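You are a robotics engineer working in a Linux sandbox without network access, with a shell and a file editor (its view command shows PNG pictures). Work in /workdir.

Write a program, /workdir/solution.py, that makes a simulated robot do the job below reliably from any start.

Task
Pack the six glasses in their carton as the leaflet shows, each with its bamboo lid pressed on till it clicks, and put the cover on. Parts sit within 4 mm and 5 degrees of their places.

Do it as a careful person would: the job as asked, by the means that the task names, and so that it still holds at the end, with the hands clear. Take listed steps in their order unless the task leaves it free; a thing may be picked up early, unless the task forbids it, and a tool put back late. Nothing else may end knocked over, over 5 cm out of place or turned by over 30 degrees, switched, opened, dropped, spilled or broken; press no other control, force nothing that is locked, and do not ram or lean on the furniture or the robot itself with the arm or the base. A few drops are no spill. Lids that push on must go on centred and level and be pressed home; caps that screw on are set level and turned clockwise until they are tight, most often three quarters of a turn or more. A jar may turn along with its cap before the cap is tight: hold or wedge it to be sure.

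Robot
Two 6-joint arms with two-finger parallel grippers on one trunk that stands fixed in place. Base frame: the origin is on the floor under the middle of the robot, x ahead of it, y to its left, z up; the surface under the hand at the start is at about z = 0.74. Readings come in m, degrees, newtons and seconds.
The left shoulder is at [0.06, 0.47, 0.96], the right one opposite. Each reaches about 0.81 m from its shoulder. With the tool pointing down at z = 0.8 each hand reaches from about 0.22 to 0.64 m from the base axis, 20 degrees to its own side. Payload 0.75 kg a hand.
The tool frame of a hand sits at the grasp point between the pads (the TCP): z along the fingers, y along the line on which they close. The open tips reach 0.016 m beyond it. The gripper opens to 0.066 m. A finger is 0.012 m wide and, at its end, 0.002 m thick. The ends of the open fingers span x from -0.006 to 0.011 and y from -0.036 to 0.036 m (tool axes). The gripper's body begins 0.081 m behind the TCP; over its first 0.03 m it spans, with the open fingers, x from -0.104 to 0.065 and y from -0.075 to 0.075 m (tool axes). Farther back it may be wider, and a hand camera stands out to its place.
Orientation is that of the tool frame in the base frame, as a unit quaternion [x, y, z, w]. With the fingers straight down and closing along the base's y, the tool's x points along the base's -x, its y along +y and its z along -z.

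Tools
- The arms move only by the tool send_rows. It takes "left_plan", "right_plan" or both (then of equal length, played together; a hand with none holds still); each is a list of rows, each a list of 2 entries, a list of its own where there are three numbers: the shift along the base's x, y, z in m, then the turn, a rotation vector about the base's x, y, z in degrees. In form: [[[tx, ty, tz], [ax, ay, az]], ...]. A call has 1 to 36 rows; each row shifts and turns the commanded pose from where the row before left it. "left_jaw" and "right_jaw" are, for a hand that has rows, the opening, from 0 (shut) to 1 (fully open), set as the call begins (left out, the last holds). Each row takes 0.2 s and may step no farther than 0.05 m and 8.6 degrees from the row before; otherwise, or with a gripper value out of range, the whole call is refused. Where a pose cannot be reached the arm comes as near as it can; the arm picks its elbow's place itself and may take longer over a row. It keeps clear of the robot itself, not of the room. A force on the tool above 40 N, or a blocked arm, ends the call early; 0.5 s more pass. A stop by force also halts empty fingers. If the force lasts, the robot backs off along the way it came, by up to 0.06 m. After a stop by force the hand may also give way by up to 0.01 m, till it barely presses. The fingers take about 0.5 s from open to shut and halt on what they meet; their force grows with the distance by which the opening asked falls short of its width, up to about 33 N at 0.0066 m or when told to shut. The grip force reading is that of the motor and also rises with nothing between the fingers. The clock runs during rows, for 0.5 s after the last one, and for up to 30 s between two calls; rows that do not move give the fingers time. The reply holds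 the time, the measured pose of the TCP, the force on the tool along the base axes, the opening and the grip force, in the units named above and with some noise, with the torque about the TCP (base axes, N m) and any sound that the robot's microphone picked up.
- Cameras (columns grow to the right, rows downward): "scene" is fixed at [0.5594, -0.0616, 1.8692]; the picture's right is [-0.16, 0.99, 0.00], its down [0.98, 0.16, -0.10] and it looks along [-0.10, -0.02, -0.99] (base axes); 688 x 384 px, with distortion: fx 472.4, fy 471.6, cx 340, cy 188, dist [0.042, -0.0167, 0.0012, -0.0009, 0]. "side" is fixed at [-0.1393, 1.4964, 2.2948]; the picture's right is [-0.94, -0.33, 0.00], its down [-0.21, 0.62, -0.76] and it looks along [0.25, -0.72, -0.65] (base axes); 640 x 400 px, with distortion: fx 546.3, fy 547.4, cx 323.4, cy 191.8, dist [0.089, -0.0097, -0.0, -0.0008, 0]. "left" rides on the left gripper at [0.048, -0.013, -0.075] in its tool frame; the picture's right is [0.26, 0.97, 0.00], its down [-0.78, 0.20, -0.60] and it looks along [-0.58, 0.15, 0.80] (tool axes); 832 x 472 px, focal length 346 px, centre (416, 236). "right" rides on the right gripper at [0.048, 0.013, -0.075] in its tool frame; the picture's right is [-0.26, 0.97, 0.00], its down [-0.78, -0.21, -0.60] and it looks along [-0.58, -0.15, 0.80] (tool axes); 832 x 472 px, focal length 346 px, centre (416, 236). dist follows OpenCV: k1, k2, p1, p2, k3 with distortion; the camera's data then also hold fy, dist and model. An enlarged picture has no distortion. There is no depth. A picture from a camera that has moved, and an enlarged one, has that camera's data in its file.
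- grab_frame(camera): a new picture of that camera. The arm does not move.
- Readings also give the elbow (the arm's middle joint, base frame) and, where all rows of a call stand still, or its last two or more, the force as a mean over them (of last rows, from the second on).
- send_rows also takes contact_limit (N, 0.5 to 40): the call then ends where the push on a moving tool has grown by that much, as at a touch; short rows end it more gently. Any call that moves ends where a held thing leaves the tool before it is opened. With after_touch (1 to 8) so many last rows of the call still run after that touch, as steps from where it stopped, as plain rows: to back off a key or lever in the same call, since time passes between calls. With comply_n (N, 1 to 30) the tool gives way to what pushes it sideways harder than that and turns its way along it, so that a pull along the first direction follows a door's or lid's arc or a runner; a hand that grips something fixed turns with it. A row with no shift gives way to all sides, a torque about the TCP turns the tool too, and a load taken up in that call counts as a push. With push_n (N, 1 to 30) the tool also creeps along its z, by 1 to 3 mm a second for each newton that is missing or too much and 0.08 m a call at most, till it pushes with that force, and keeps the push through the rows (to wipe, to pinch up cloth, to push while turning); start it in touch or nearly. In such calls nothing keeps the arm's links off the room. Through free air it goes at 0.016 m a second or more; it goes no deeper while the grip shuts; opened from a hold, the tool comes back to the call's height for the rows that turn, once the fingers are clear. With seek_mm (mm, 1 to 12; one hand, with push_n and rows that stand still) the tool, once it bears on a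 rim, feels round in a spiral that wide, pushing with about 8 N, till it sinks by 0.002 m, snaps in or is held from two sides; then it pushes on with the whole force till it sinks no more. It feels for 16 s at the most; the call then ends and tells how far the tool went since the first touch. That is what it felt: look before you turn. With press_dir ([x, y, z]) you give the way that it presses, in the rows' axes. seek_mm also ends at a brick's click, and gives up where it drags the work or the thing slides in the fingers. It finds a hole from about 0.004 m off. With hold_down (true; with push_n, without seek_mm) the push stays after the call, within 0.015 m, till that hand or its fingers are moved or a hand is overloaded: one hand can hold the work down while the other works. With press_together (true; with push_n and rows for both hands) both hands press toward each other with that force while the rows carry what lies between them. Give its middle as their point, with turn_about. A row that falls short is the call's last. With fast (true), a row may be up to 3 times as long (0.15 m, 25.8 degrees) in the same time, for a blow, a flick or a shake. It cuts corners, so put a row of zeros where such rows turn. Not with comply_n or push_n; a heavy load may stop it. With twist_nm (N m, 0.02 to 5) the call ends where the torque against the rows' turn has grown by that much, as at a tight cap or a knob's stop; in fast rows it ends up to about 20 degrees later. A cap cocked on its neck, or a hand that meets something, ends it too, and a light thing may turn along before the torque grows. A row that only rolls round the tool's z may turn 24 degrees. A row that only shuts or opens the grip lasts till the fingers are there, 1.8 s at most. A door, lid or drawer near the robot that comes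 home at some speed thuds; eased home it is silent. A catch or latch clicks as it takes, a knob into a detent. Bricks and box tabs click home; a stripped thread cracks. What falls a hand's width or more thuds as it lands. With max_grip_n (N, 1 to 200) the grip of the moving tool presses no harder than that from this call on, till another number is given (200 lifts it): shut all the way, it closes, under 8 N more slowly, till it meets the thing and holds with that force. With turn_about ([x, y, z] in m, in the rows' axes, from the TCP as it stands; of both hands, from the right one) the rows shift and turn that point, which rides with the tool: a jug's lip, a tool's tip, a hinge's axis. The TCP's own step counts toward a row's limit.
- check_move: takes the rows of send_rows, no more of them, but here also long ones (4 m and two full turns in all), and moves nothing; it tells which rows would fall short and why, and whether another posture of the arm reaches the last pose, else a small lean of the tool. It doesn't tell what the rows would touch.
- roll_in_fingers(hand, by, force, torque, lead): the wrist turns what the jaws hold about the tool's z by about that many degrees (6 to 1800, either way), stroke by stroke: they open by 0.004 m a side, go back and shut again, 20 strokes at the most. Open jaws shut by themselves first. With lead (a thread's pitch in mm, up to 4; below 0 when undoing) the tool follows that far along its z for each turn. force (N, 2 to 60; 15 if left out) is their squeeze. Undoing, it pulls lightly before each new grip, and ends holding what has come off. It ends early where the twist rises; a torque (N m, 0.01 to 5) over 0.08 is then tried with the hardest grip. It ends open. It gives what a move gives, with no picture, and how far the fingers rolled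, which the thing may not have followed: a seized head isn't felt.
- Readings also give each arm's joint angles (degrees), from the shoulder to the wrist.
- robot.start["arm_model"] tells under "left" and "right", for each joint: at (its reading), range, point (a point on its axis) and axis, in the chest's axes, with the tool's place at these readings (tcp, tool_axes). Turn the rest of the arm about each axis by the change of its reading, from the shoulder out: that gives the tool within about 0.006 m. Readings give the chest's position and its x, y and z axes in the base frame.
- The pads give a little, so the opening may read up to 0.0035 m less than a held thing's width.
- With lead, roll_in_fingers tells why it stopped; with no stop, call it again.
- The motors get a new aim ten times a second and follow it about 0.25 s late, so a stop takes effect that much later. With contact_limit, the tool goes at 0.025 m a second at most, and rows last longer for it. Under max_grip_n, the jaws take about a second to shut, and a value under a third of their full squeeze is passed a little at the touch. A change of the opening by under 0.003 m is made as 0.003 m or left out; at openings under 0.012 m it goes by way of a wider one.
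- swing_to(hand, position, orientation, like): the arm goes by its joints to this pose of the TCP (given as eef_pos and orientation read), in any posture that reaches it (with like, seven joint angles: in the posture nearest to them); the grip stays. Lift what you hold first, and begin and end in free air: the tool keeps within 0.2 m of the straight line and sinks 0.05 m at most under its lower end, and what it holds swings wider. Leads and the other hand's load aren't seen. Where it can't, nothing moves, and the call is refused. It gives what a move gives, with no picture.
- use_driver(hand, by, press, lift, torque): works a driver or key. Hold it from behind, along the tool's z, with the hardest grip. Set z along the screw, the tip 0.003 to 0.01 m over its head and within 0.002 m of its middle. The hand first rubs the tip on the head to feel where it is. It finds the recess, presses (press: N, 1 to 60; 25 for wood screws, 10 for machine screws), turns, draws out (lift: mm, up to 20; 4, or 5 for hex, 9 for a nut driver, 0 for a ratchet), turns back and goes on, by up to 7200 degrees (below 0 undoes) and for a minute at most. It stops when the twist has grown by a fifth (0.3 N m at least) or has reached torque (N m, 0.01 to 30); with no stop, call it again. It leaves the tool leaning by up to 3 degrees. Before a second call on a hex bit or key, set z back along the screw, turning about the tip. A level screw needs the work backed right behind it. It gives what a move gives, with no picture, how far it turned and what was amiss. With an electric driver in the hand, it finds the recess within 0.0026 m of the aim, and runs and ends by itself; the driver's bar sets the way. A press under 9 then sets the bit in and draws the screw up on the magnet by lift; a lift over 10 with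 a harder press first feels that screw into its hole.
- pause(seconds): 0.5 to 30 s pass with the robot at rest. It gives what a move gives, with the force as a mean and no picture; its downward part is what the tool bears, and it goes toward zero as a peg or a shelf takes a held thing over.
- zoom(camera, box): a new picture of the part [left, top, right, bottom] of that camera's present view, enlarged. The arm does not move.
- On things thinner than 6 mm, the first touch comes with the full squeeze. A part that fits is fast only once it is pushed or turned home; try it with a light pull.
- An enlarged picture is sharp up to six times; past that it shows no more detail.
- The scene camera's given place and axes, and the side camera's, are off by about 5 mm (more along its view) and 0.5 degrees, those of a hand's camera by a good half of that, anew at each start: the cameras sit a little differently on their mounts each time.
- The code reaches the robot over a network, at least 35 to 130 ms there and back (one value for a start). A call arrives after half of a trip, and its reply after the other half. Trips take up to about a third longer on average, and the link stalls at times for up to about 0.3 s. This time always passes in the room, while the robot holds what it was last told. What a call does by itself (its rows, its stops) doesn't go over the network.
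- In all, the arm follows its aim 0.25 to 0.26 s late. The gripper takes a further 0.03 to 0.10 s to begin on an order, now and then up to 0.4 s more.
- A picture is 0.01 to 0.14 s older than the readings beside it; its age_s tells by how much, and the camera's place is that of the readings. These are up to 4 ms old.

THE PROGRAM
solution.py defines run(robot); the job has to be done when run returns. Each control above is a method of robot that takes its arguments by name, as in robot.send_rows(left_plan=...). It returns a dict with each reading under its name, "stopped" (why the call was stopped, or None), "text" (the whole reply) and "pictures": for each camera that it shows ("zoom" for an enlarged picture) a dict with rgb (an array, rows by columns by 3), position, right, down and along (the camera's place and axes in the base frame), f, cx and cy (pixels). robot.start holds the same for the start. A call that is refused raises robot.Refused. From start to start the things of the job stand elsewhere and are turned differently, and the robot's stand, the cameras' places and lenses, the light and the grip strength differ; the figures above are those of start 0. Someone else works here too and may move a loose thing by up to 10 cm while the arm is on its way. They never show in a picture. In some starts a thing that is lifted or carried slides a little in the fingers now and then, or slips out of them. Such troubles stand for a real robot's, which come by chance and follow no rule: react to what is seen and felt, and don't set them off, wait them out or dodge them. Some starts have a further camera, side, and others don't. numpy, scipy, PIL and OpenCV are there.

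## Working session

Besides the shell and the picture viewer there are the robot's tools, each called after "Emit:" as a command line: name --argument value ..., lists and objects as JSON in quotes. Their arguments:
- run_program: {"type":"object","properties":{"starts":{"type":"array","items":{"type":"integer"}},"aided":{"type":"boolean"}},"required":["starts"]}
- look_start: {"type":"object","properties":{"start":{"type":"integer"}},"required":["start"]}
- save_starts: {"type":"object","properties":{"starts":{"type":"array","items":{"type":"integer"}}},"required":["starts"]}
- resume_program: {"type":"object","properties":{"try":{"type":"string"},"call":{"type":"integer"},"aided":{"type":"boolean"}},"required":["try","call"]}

Start 0 reads:
time: 0.0
left_eef_pos: [0.3481, 0.0497, 0.971]
left_orientation: [0.002, 1.0, 0.007, -0.005]
left_contact_force: [0.3, -0.5, 0.4]
left_moment: [-0.02, -0.03, 0.03]
left_width: 0.066
left_grip_force: 0.0
left_joint angles: [55.6, 33.1, 0.0, 58.5, 0.1, 89.5, 55.3]
left_elbow: [0.181, 0.2938, 1.1788]
right_eef_pos: [0.3313, -0.2545, 1.0662]
right_orientation: [-0.001, 1.0, -0.004, -0.005]
right_contact_force: [0.3, 0.3, -0.1]
right_moment: [0.01, 0.04, 0.04]
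right_width: 0.066
right_grip_force: 0.0
right_joint angles: [38.4, -2.0, 0.0, 91.2, 0.0, 91.6, 38.3]
right_elbow: [0.0981, -0.4401, 1.2621]
chest position: [-0.0001, 0.0, 0.9601]
chest axes: [[1.0, 0.0004, 0.0], [-0.0004, 1.0, 0.0], [0.0, 0.0, 1.0]]
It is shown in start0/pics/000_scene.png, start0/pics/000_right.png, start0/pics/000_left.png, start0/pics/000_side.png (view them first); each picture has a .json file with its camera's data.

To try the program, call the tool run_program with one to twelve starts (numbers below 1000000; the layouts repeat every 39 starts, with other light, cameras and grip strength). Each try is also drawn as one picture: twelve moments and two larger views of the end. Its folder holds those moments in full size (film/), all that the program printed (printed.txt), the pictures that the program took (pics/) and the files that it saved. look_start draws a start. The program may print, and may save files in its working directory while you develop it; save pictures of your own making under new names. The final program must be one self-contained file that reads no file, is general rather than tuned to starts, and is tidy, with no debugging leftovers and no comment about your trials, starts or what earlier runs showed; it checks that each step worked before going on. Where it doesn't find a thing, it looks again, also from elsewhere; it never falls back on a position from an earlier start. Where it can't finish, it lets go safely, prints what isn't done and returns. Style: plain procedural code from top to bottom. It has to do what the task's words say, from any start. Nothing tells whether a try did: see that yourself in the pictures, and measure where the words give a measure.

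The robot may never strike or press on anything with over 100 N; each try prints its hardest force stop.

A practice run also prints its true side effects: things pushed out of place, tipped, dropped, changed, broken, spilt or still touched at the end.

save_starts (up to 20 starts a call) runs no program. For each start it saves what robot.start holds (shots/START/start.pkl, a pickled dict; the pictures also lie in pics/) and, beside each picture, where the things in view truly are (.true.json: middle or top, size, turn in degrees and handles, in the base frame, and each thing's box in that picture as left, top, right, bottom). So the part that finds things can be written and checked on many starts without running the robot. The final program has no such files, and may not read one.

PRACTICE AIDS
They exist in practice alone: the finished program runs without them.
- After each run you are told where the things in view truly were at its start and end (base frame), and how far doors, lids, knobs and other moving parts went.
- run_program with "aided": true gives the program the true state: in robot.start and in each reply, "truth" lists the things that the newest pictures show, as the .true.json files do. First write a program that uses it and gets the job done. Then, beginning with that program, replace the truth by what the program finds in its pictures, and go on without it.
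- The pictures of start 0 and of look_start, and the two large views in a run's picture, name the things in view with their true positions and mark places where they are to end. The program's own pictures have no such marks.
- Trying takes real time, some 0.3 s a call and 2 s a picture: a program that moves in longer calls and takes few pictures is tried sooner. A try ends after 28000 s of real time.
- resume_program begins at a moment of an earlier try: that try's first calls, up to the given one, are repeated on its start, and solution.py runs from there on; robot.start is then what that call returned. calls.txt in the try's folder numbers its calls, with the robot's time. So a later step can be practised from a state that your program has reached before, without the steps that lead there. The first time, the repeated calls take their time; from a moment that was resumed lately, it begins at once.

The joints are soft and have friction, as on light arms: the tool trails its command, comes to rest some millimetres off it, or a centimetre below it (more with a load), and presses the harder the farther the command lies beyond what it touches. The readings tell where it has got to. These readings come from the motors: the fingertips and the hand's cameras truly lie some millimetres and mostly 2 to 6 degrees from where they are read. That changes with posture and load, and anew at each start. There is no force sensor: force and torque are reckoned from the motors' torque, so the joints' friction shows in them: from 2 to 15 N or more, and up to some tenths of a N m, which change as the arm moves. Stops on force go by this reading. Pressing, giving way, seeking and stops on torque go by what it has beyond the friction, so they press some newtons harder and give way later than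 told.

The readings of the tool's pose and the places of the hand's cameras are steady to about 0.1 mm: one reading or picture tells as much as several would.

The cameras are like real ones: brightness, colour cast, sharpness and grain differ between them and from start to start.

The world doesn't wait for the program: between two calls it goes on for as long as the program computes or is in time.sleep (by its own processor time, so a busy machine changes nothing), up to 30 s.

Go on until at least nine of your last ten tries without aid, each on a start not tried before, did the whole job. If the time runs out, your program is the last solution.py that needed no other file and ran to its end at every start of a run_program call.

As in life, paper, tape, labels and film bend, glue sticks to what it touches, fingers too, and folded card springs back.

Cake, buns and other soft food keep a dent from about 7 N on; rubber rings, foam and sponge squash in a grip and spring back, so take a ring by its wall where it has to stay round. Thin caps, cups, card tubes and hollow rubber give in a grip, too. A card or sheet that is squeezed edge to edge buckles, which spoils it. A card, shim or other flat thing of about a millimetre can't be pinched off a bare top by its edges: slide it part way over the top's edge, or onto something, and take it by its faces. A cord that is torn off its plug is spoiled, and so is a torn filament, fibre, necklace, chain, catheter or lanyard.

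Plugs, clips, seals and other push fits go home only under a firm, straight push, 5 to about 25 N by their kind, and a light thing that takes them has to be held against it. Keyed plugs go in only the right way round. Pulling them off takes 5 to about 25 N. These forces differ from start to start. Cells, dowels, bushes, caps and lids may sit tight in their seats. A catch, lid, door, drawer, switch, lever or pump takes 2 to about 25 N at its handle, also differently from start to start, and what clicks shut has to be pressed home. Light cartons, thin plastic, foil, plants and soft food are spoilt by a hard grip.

```bash
cd /workdir; ls -laR . | head -60; for f in start0/pics/*.json; do echo $f; cat $f; echo; done; nproc; free -g; python3 -V
```

```text
.:
total 16
drwxr-xr-x  4 agent agent 4096 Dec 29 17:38 .
drwxr-xr-x 22 root  root  4096 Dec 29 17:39 ..
drwxr-xr-x  2 agent agent 4096 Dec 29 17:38 pics
drwxr-xr-x  3 agent agent 4096 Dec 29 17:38 start0

./pics:
total 8
drwxr-xr-x 2 agent agent 4096 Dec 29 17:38 .
drwxr-xr-x 4 agent agent 4096 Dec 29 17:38 ..

./start0:
total 12
drwxr-xr-x 3 agent agent 4096 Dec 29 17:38 .
drwxr-xr-x 4 agent agent 4096 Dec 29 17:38 ..
drwxr-xr-x 2 agent agent 4096 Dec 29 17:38 pics

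./start0/pics:
total 1828
drwxr-xr-x 2 agent agent   4096 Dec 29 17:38 .
drwxr-xr-x 3 agent agent   4096 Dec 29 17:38 ..
-rw-r--r-- 1 agent agent    196 Jan  1  1970 000_left.json
-rw-r--r-- 1 agent agent 565234 Jan  1  1970 000_left.png
-rw-r--r-- 1 agent agent    198 Jan  1  1970 000_right.json
-rw-r--r-- 1 agent agent 525610 Jan  1  1970 000_right.png
-rw-r--r-- 1 agent agent    276 Jan  1  1970 000_scene.json
-rw-r--r-- 1 agent agent 380428 Jan  1  1970 000_scene.png
-rw-r--r-- 1 agent agent    275 Jan  1  1970 000_side.json
-rw-r--r-- 1 agent agent 369561 Jan  1  1970 000_side.png
start0/pics/000_left.json
{"position": [0.3004, 0.0368, 1.046], "right": [-0.2525, 0.9675, 0.0182], "down": [0.7835, 0.1934, 0.5906], "along": [0.5678, 0.1633, -0.8068], "f": 346.2, "cx": 416.0, "cy": 236.0, "age_s": 0.04}
start0/pics/000_right.json
{"position": [0.2833, -0.2399, 1.1413], "right": [0.2534, 0.9673, -0.01], "down": [0.7828, -0.199, 0.5895], "along": [0.5683, -0.1573, -0.8077], "f": 346.2, "cx": 416.0, "cy": 236.0, "age_s": 0.031}
start0/pics/000_scene.json
{"position": [0.5594, -0.0616, 1.8692], "right": [-0.1618, 0.9868, 0.0], "down": [0.9814, 0.1609, -0.1048], "along": [-0.1034, -0.017, -0.9945], "f": 472.4, "cx": 340.0, "cy": 188.0, "fy": 471.6, "dist": [0.042, -0.0167, 0.0012, -0.0009, 0], "model": "radial", "age_s": 0.041}
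start0/pics/000_side.json
{"position": [-0.1393, 1.4964, 2.2948], "right": [-0.9447, -0.3279, 0.0], "down": [-0.214, 0.6166, -0.7576], "along": [0.2484, -0.7157, -0.6527], "f": 546.3, "cx": 323.4, "cy": 191.8, "fy": 547.4, "dist": [0.089, -0.0097, -0.0, -0.0008, 0], "model": "radial", "age_s": 0.027}
2
               total        used        free      shared  buff/cache   available
Mem:               3           0           3           0           0           3
Swap:              0           0           0
Python 3.13.15
```

View /workdir/start0/pics/000_scene.png

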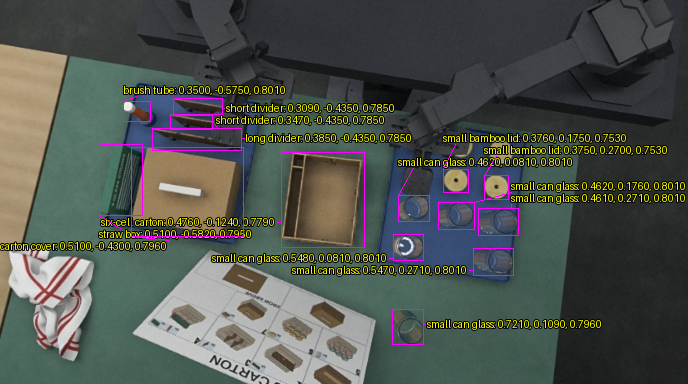

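View /workdir/start0/pics/000_right.png

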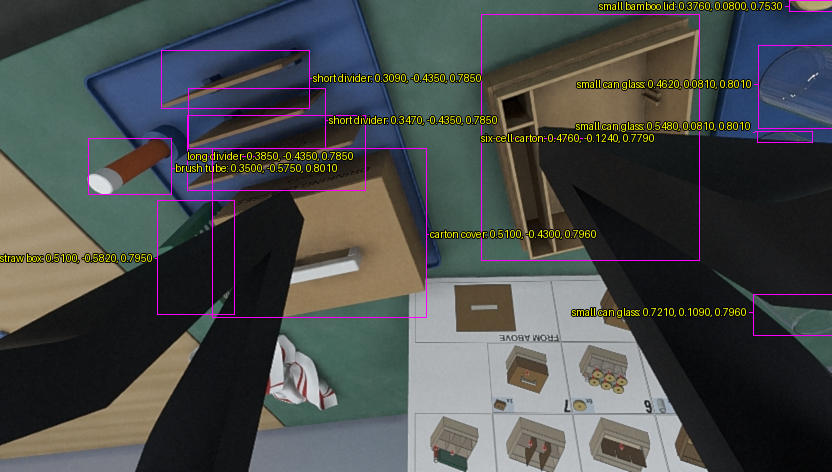

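View /workdir/start0/pics/000_left.png

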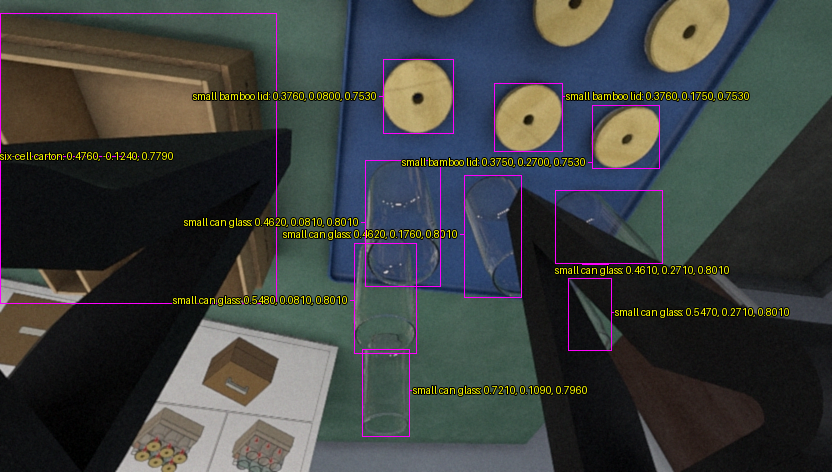

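View /workdir/start0/pics/000_side.png

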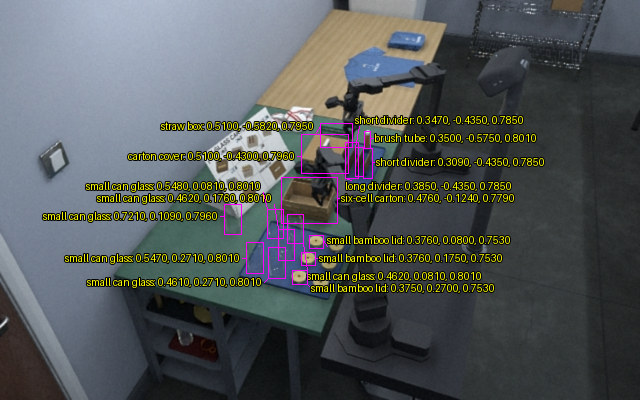

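Emit:
save_starts --starts '[0,1,2,3,4,5,6,7,8,9,10,11,12,13,14,15,16,17,18,19]'

```text
shots/0: start.pkl, pics/000_scene.true.json, pics/000_right.true.json, pics/000_left.true.json, pics/000_side.true.json
shots/1: start.pkl, pics/000_scene.true.json, pics/000_right.true.json, pics/000_left.true.json, pics/000_side.true.json
shots/2: start.pkl, pics/000_scene.true.json, pics/000_right.true.json, pics/000_left.true.json, pics/000_side.true.json
shots/3: start.pkl, pics/000_scene.true.json, pics/000_right.true.json, pics/000_left.true.json, pics/000_side.true.json
shots/4: start.pkl, pics/000_scene.true.json, pics/000_right.true.json, pics/000_left.true.json, pics/000_side.true.json
shots/5: start.pkl, pics/000_scene.true.json, pics/000_right.true.json, pics/000_left.true.json, pics/000_side.true.json
shots/6: start.pkl, pics/000_scene.true.json, pics/000_right.true.json, pics/000_left.true.json, pics/000_side.true.json
shots/7: start.pkl, pics/000_scene.true.json, pics/000_right.true.json, pics/000_left.true.json, pics/000_side.true.json
shots/8: start.pkl, pics/000_scene.true.json, pics/000_right.true.json, pics/000_left.true.json, pics/000_side.true.json
shots/9: start.pkl, pics/000_scene.true.json, pics/000_right.true.json, pics/000_left.true.json, pics/000_side.true.json
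shots/10: start.pkl, pics/000_scene.true.json, pics/000_right.true.json, pics/000_left.true.json, pics/000_side.true.json
shots/11: start.pkl, pics/000_scene.true.json, pics/000_right.true.json, pics/000_left.true.json, pics/000_side.true.json
shots/12: start.pkl, pics/000_scene.true.json, pics/000_right.true.json, pics/000_left.true.json, pics/000_side.true.json
shots/13: start.pkl, pics/000_scene.true.json, pics/000_right.true.json, pics/000_left.true.json, pics/000_side.true.json
shots/14: start.pkl, pics/000_scene.true.json, pics/000_right.true.json, pics/000_left.true.json, pics/000_side.true.json
shots/15: start.pkl, pics/000_scene.true.json, pics/000_right.true.json, pics/000_left.true.json, pics/000_side.true.json
shots/16: start.pkl, pics/000_scene.true.json, pics/000_right.true.json, pics/000_left.true.json, pics/000_side.true.json
shots/17: start.pkl, pics/000_scene.true.json, pics/000_right.true.json, pics/000_left.true.json, pics/000_side.true.json
shots/18: start.pkl, pics/000_scene.true.json, pics/000_right.true.json, pics/000_left.true.json, pics/000_side.true.json
shots/19: start.pkl, pics/000_scene.true.json, pics/000_right.true.json, pics/000_left.true.json, pics/000_side.true.json
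```

```bash
cd /workdir; ls; ls shots/0 shots/0/pics; cat shots/0/pics/*scene.true.json
```

```text
pics
shots
start0
shots/0:
pics
start.pkl

shots/0/pics:
000_left.json
000_left.png
000_left.true.json
000_right.json
000_right.png
000_right.true.json
000_scene.json
000_scene.png
000_scene.true.json
000_side.json
000_side.png
000_side.true.json
{"time_s": 0.0, "things": [{"name": "six-cell carton", "centre": [0.476, -0.124, 0.779], "size": [0.201, 0.165, 0.078], "yaw": -177.0, "tilt": 0, "foot_top_z": [0.74, 0.818], "box": [281, 152, 364, 247]}, {"name": "small can glass", "centre": [0.461, 0.271, 0.801], "size": [0.056, 0.056, 0.112], "yaw": 90.0, "tilt": 0, "foot_top_z": [0.745, 0.857], "box": [478, 208, 518, 235]}, {"name": "small can glass", "centre": [0.462, 0.176, 0.801], "size": [0.056, 0.056, 0.112], "yaw": 130.0, "tilt": 0, "foot_top_z": [0.745, 0.857], "box": [438, 202, 474, 229]}, {"name": "small can glass", "centre": [0.462, 0.081, 0.801], "size": [0.056, 0.056, 0.112], "yaw": 170.0, "tilt": 0, "foot_top_z": [0.745, 0.857], "box": [398, 195, 429, 221]}, {"name": "small can glass", "centre": [0.547, 0.271, 0.801], "size": [0.056, 0.056, 0.112], "yaw": -150.0, "tilt": 0, "foot_top_z": [0.745, 0.857], "box": [473, 248, 513, 275]}, {"name": "small can glass", "centre": [0.721, 0.109, 0.796], "size": [0.056, 0.056, 0.112], "yaw": -178.0, "tilt": 0, "foot_top_z": [0.74, 0.852], "box": [392, 309, 423, 344]}, {"name": "small can glass", "centre": [0.548, 0.081, 0.801], "size": [0.056, 0.056, 0.112], "yaw": -70.0, "tilt": 0, "foot_top_z": [0.745, 0.857], "box": [393, 234, 423, 260]}, {"name": "long divider", "centre": [0.385, -0.435, 0.785], "size": [0.184, 0.003, 0.08], "yaw": -90.0, "tilt": 0, "foot_top_z": [0.745, 0.825], "box": [152, 128, 241, 150]}, {"name": "short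 divider", "centre": [0.347, -0.435, 0.785], "size": [0.121, 0.003, 0.08], "yaw": -90.0, "tilt": 0, "foot_top_z": [0.745, 0.825], "box": [170, 115, 212, 129]}, {"name": "short divider", "centre": [0.309, -0.435, 0.785], "size": [0.121, 0.003, 0.08], "yaw": -90.0, "tilt": 0, "foot_top_z": [0.745, 0.825], "box": [173, 98, 222, 114]}, {"name": "straw box", "centre": [0.51, -0.582, 0.795], "size": [0.152, 0.02, 0.1], "yaw": 0.0, "tilt": 0, "foot_top_z": [0.745, 0.845], "box": [99, 144, 142, 215]}, {"name": "brush tube", "centre": [0.35, -0.575, 0.801], "size": [0.021, 0.021, 0.112], "yaw": 90.0, "tilt": 0, "foot_top_z": [0.745, 0.857], "box": [123, 101, 150, 121]}, {"name": "carton cover", "centre": [0.51, -0.43, 0.796], "size": [0.201, 0.165, 0.103], "yaw": -90.0, "tilt": 0, "foot_top_z": [0.745, 0.847], "box": [131, 147, 243, 236]}, {"name": "small bamboo lid", "centre": [0.375, 0.27, 0.753], "size": [0.055, 0.055, 0.017], "yaw": 90.0, "tilt": 0, "foot_top_z": [0.745, 0.762], "box": [484, 175, 508, 199]}, {"name": "small bamboo lid", "centre": [0.376, 0.175, 0.753], "size": [0.055, 0.055, 0.017], "yaw": 145.0, "tilt": 0, "foot_top_z": [0.745, 0.762], "box": [443, 169, 468, 192]}, {"name": "small bamboo lid", "centre": [0.376, 0.08, 0.753], "size": [0.055, 0.055, 0.017], "yaw": -160.0, "tilt": 0, "foot_top_z": [0.745, 0.762]}]}
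```

```bash
cd /workdir; cat > sheet.py <<'EOF'
import sys, cv2, numpy as np
def sheet(files, out, cols, scale=1.0):
    ims=[cv2.imread(f) for f in files]
    ims=[cv2.resize(i,None,fx=scale,fy=scale,interpolation=cv2.INTER_AREA if scale<1 else cv2.INTER_CUBIC) for i in ims]
    h=max(i.shape[0] for i in ims); w=max(i.shape[1] for i in ims)
    rows=(len(ims)+cols-1)//cols
    S=np.zeros((rows*h,cols*w,3),np.uint8)
    for k,(i,f) in enumerate(zip(ims,files)):
        r,c=divmod(k,cols); S[r*h:r*h+i.shape[0],c*w:c*w+i.shape[1]]=i
        cv2.putText(S,f[-34:],(c*w+3,r*h+14),cv2.FONT_HERSHEY_SIMPLEX,0.45,(0,255,255),1)
    cv2.imwrite(out,S)
if __name__=="__main__":
    sheet(sys.argv[4:],sys.argv[1],int(sys.argv[2]),float(sys.argv[3]))
EOF
mkdir -p v; python3 sheet.py v/a.png 3 1 shots/{0,1,2,3,4,5,6,7,8}/pics/000_scene.png
python3 - <<'EOF'
import pickle
s=pickle.load(open('/workdir/shots/0/start.pkl','rb'))
for k,v in s.items():
    if k=='pictures':
        for c,p in v.items(): print(c,{a:(b.shape if hasattr(b,'shape') and b.ndim>1 else b) for a,b in p.items()})
    else: print(k,repr(v)[:3000])
EOF
```

```text
stopped None
text 'time: 0.0\nleft_eef_pos: [0.3481, 0.0497, 0.971]\nleft_orientation: [0.002, 1.0, 0.007, -0.005]\nleft_contact_force: [0.3, -0.5, 0.4]\nleft_moment: [-0.02, -0.03, 0.03]\nleft_width: 0.066\nleft_grip_force: 0.0\nleft_joint angles: [55.6, 33.1, 0.0, 58.5, 0.1, 89.5, 55.3]\nleft_elbow: [0.181, 0.2938, 1.1788]\nright_eef_pos: [0.3313, -0.2545, 1.0662]\nright_orientation: [-0.001, 1.0, -0.004, -0.005]\nright_contact_force: [0.3, 0.3, -0.1]\nright_moment: [0.01, 0.04, 0.04]\nright_width: 0.066\nright_grip_force: 0.0\nright_joint angles: [38.4, -2.0, 0.0, 91.2, 0.0, 91.6, 38.3]\nright_elbow: [0.0981, -0.4401, 1.2621]\nchest position: [-0.0001, 0.0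, 0.9601]\nchest axes: [[1.0, 0.0004, 0.0], [-0.0004, 1.0, 0.0], [0.0, 0.0, 1.0]]'
time 0.0
left_eef_pos [0.3481, 0.0497, 0.971]
left_orientation [0.002, 1.0, 0.007, -0.005]
left_contact_force [0.3, -0.5, 0.4]
left_moment [-0.02, -0.03, 0.03]
left_width 0.066
left_grip_force 0.0
left_joint angles [55.6, 33.1, 0.0, 58.5, 0.1, 89.5, 55.3]
left_elbow [0.181, 0.2938, 1.1788]
right_eef_pos [0.3313, -0.2545, 1.0662]
right_orientation [-0.001, 1.0, -0.004, -0.005]
right_contact_force [0.3, 0.3, -0.1]
right_moment [0.01, 0.04, 0.04]
right_width 0.066
right_grip_force 0.0
right_joint angles [38.4, -2.0, 0.0, 91.2, 0.0, 91.6, 38.3]
right_elbow [0.0981, -0.4401, 1.2621]
chest position [-0.0001, 0.0, 0.9601]
chest axes [[1.0, 0.0004, 0.0], [-0.0004, 1.0, 0.0], [0.0, 0.0, 1.0]]
scene {'position': array([ 0.5594, -0.0616,  1.8692]), 'right': array([-0.1618,  0.9868,  0.    ]), 'down': array([ 0.9814,  0.1609, -0.1048]), 'along': array([-0.1034, -0.017 , -0.9945]), 'f': 472.4, 'cx': 340.0, 'cy': 188.0, 'fy': 471.6, 'dist': array([ 0.042 , -0.0167,  0.0012, -0.0009,  0.    ]), 'model': 'radial', 'age_s': 0.041, 'rgb': (384, 688, 3)}
right {'position': array([ 0.2833, -0.2399,  1.1413]), 'right': array([ 0.2534,  0.9673, -0.01  ]), 'down': array([ 0.7828, -0.199 ,  0.5895]), 'along': array([ 0.5683, -0.1573, -0.8077]), 'f': 346.2, 'cx': 416.0, 'cy': 236.0, 'age_s': 0.031, 'rgb': (472, 832, 3)}
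left {'position': array([0.3004, 0.0368, 1.046 ]), 'right': array([-0.2525,  0.9675,  0.0182]), 'down': array([0.7835, 0.1934, 0.5906]), 'along': array([ 0.5678,  0.1633, -0.8068]), 'f': 346.2, 'cx': 416.0, 'cy': 236.0, 'age_s': 0.04, 'rgb': (472, 832, 3)}
side {'position': array([-0.1393,  1.4964,  2.2948]), 'right': array([-0.9447, -0.3279,  0.    ]), 'down': array([-0.214 ,  0.6166, -0.7576]), 'along': array([ 0.2484, -0.7157, -0.6527]), 'f': 546.3, 'cx': 323.4, 'cy': 191.8, 'fy': 547.4, 'dist': array([ 0.089 , -0.0097, -0.    , -0.0008,  0.    ]), 'model': 'radial', 'age_s': 0.027, 'rgb': (400, 640, 3)}
arm_model {'left': {'at': [55.56, 33.06, 0.0, 58.53, 0.09, 89.51, 55.28], 'range': [[-175.0, 175.0], [-104.0, 70.0], [0.0, 0.0], [2.0, 178.0], [-175.0, 175.0], [-105.0, 126.0], [-175.0, 175.0]], 'point': [[0.06, 0.47, -0.0481], [0.06, 0.47, 0.0], [0.06, 0.47, 0.0], [0.1808, 0.2939, 0.219], [0.2939, 0.129, 0.2134], [0.3504, 0.0466, 0.2107], [0.3491, 0.0481, 0.1059]], 'axis': [[0.0, 0.0, -1.0], [0.8247, 0.5656, 0.0], [0.0, 0.0, 0.0], [0.8247, 0.5656, 0.0], [-0.5654, 0.8244, 0.0276], [0.8247, 0.5656, -0.0015], [0.012, -0.0148, 0.9998]], 'slides': [False, False, False, False, False, False, False], 'tcp': [0.3481, 0.0495, 0.011], 'tool_axes': [[-0.9999, 0.0039, 0.0113], [0.004, 0.9999, 0.0148], [-0.0112, 0.0148, -0.9998]]}, 'right': {'at': [38.45, -2.03, 0.0, 91.24, 0.03, 91.59, 38.28], 'range': [[-175.0, 175.0], [-104.0, 70.0], [0.0, 0.0], [2.0, 178.0], [-175.0, 175.0], [-105.0, 126.0], [-175.0, 175.0]], 'point': [[0.06, -0.47, -0.048], [0.06, -0.47, 0.0], [0.06, -0.47, 0.0], [0.0983, -0.4396, 0.3019], [0.2549, -0.3153, 0.3047], [0.3332, -0.2531, 0.3061], [0.332, -0.2539, 0.2013]], 'axis': [[0.0, 0.0, 1.0], [-0.6218, 0.7832, 0.0], [0.0, 0.0, 0.0], [-0.6218, 0.7832, 0.0],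 [0.7831, 0.6218, 0.0138], [-0.6218, 0.7832, 0.0005], [-0.0112, -0.0083, -0.9999]], 'slides': [False, False, False, False, False, False, False], 'tcp': [0.331, -0.2547, 0.1063], 'tool_axes': [[-0.9999, -0.0021, 0.0104], [-0.0021, 1.0, -0.0082], [-0.0104, -0.0082, -0.9999]]}}
```

View /workdir/v/a.png

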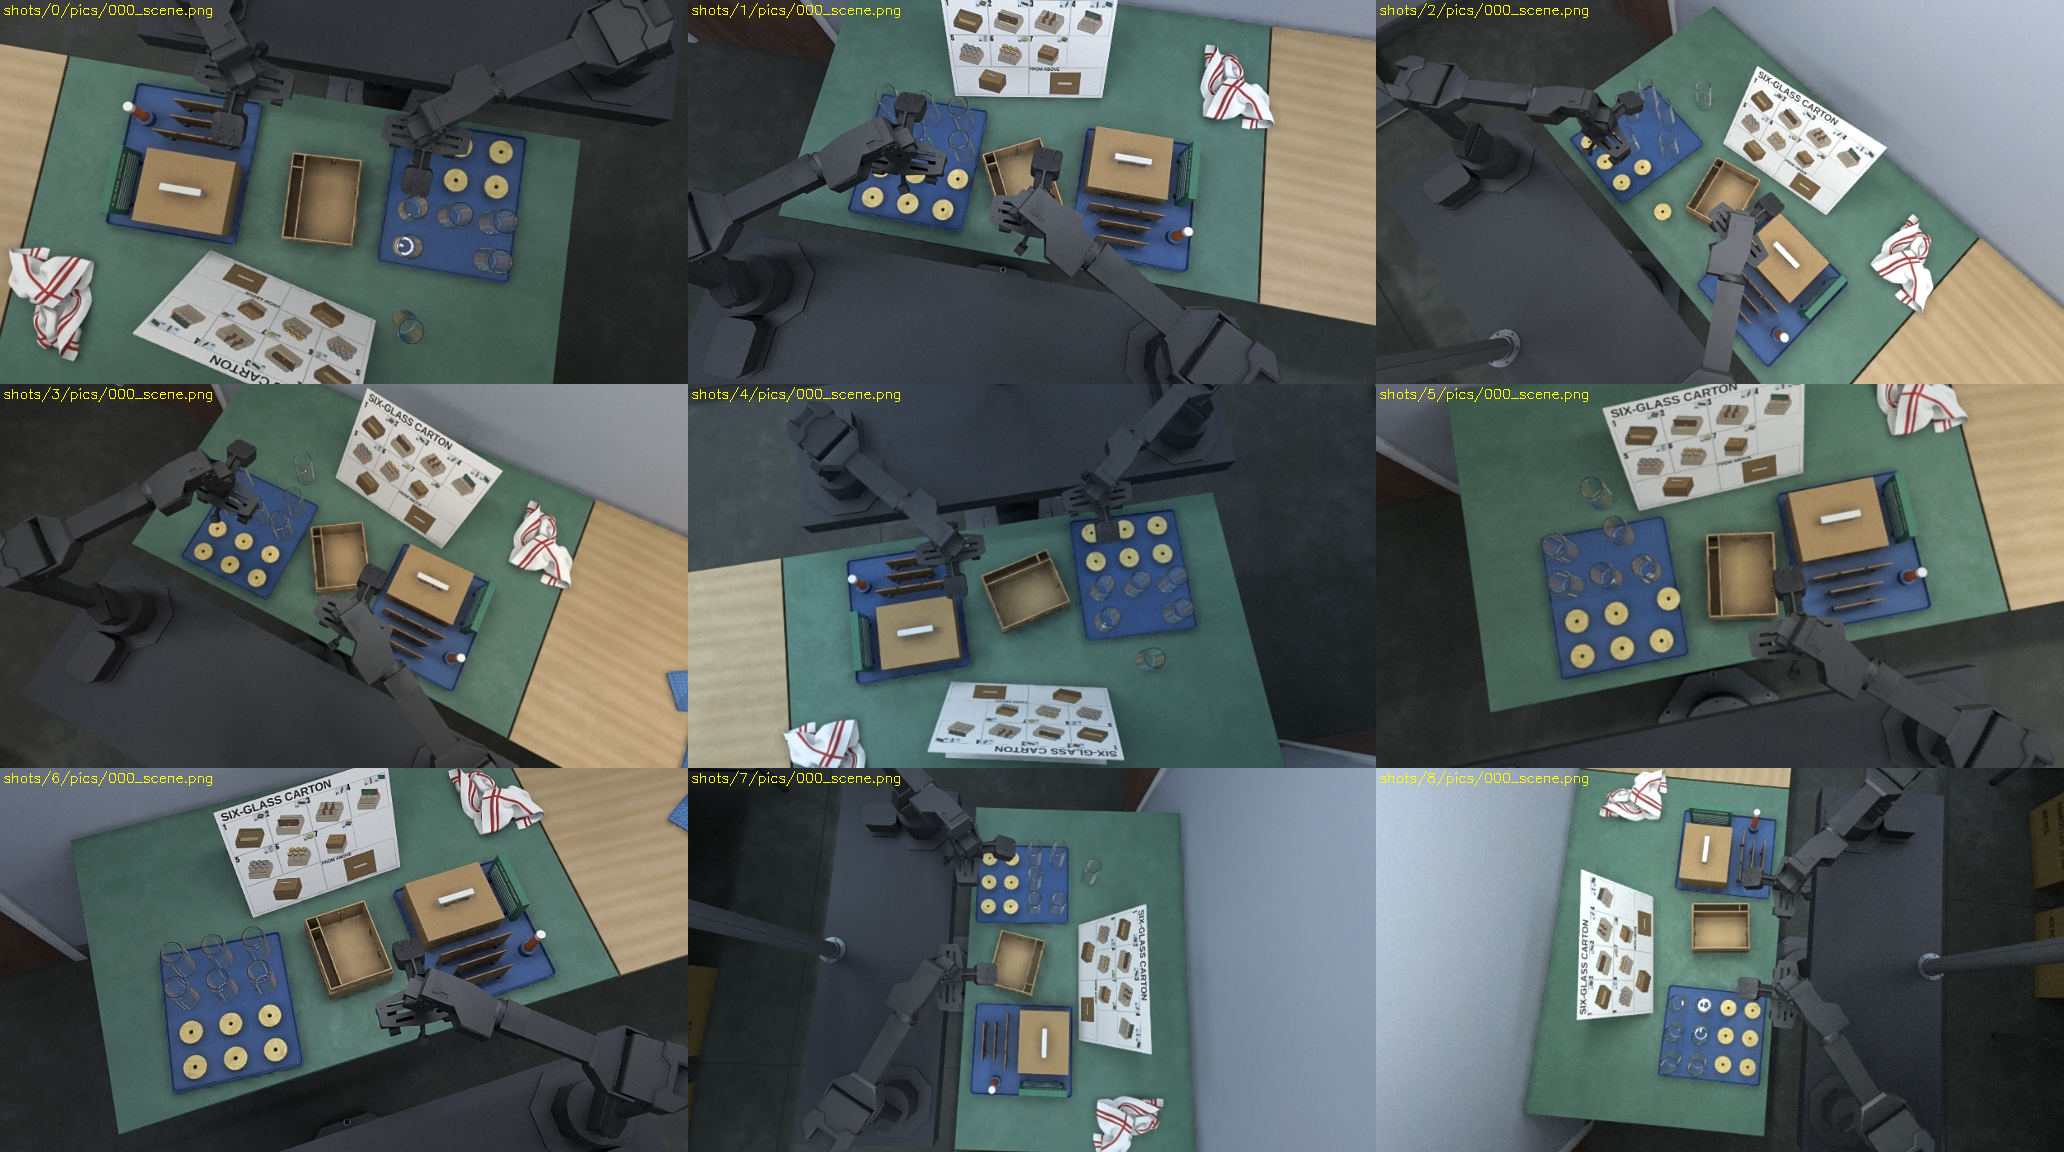

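Emit:
save_starts --starts '[20,21,22,23,24,25,26,27,28,29,30,31,32,33,34,35,36,37,38]'

```text
shots/20: start.pkl, pics/000_scene.true.json, pics/000_right.true.json, pics/000_left.true.json, pics/000_side.true.json
shots/21: start.pkl, pics/000_scene.true.json, pics/000_right.true.json, pics/000_left.true.json, pics/000_side.true.json
shots/22: start.pkl, pics/000_scene.true.json, pics/000_right.true.json, pics/000_left.true.json, pics/000_side.true.json
shots/23: start.pkl, pics/000_scene.true.json, pics/000_right.true.json, pics/000_left.true.json, pics/000_side.true.json
shots/24: start.pkl, pics/000_scene.true.json, pics/000_right.true.json, pics/000_left.true.json, pics/000_side.true.json
shots/25: start.pkl, pics/000_scene.true.json, pics/000_right.true.json, pics/000_left.true.json, pics/000_side.true.json
shots/26: start.pkl, pics/000_scene.true.json, pics/000_right.true.json, pics/000_left.true.json, pics/000_side.true.json
shots/27: start.pkl, pics/000_scene.true.json, pics/000_right.true.json, pics/000_left.true.json, pics/000_side.true.json
shots/28: start.pkl, pics/000_scene.true.json, pics/000_right.true.json, pics/000_left.true.json, pics/000_side.true.json
shots/29: start.pkl, pics/000_scene.true.json, pics/000_right.true.json, pics/000_left.true.json, pics/000_side.true.json
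shots/30: start.pkl, pics/000_scene.true.json, pics/000_right.true.json, pics/000_left.true.json, pics/000_side.true.json
shots/31: start.pkl, pics/000_scene.true.json, pics/000_right.true.json, pics/000_left.true.json, pics/000_side.true.json
shots/32: start.pkl, pics/000_scene.true.json, pics/000_right.true.json, pics/000_left.true.json, pics/000_side.true.json
shots/33: start.pkl, pics/000_scene.true.json, pics/000_right.true.json, pics/000_left.true.json, pics/000_side.true.json
shots/34: start.pkl, pics/000_scene.true.json, pics/000_right.true.json, pics/000_left.true.json, pics/000_side.true.json
shots/35: start.pkl, pics/000_scene.true.json, pics/000_right.true.json, pics/000_left.true.json, pics/000_side.true.json
shots/36: start.pkl, pics/000_scene.true.json, pics/000_right.true.json, pics/000_left.true.json, pics/000_side.true.json
shots/37: start.pkl, pics/000_scene.true.json, pics/000_right.true.json, pics/000_left.true.json, pics/000_side.true.json
shots/38: start.pkl, pics/000_scene.true.json, pics/000_right.true.json, pics/000_left.true.json, pics/000_side.true.json
```

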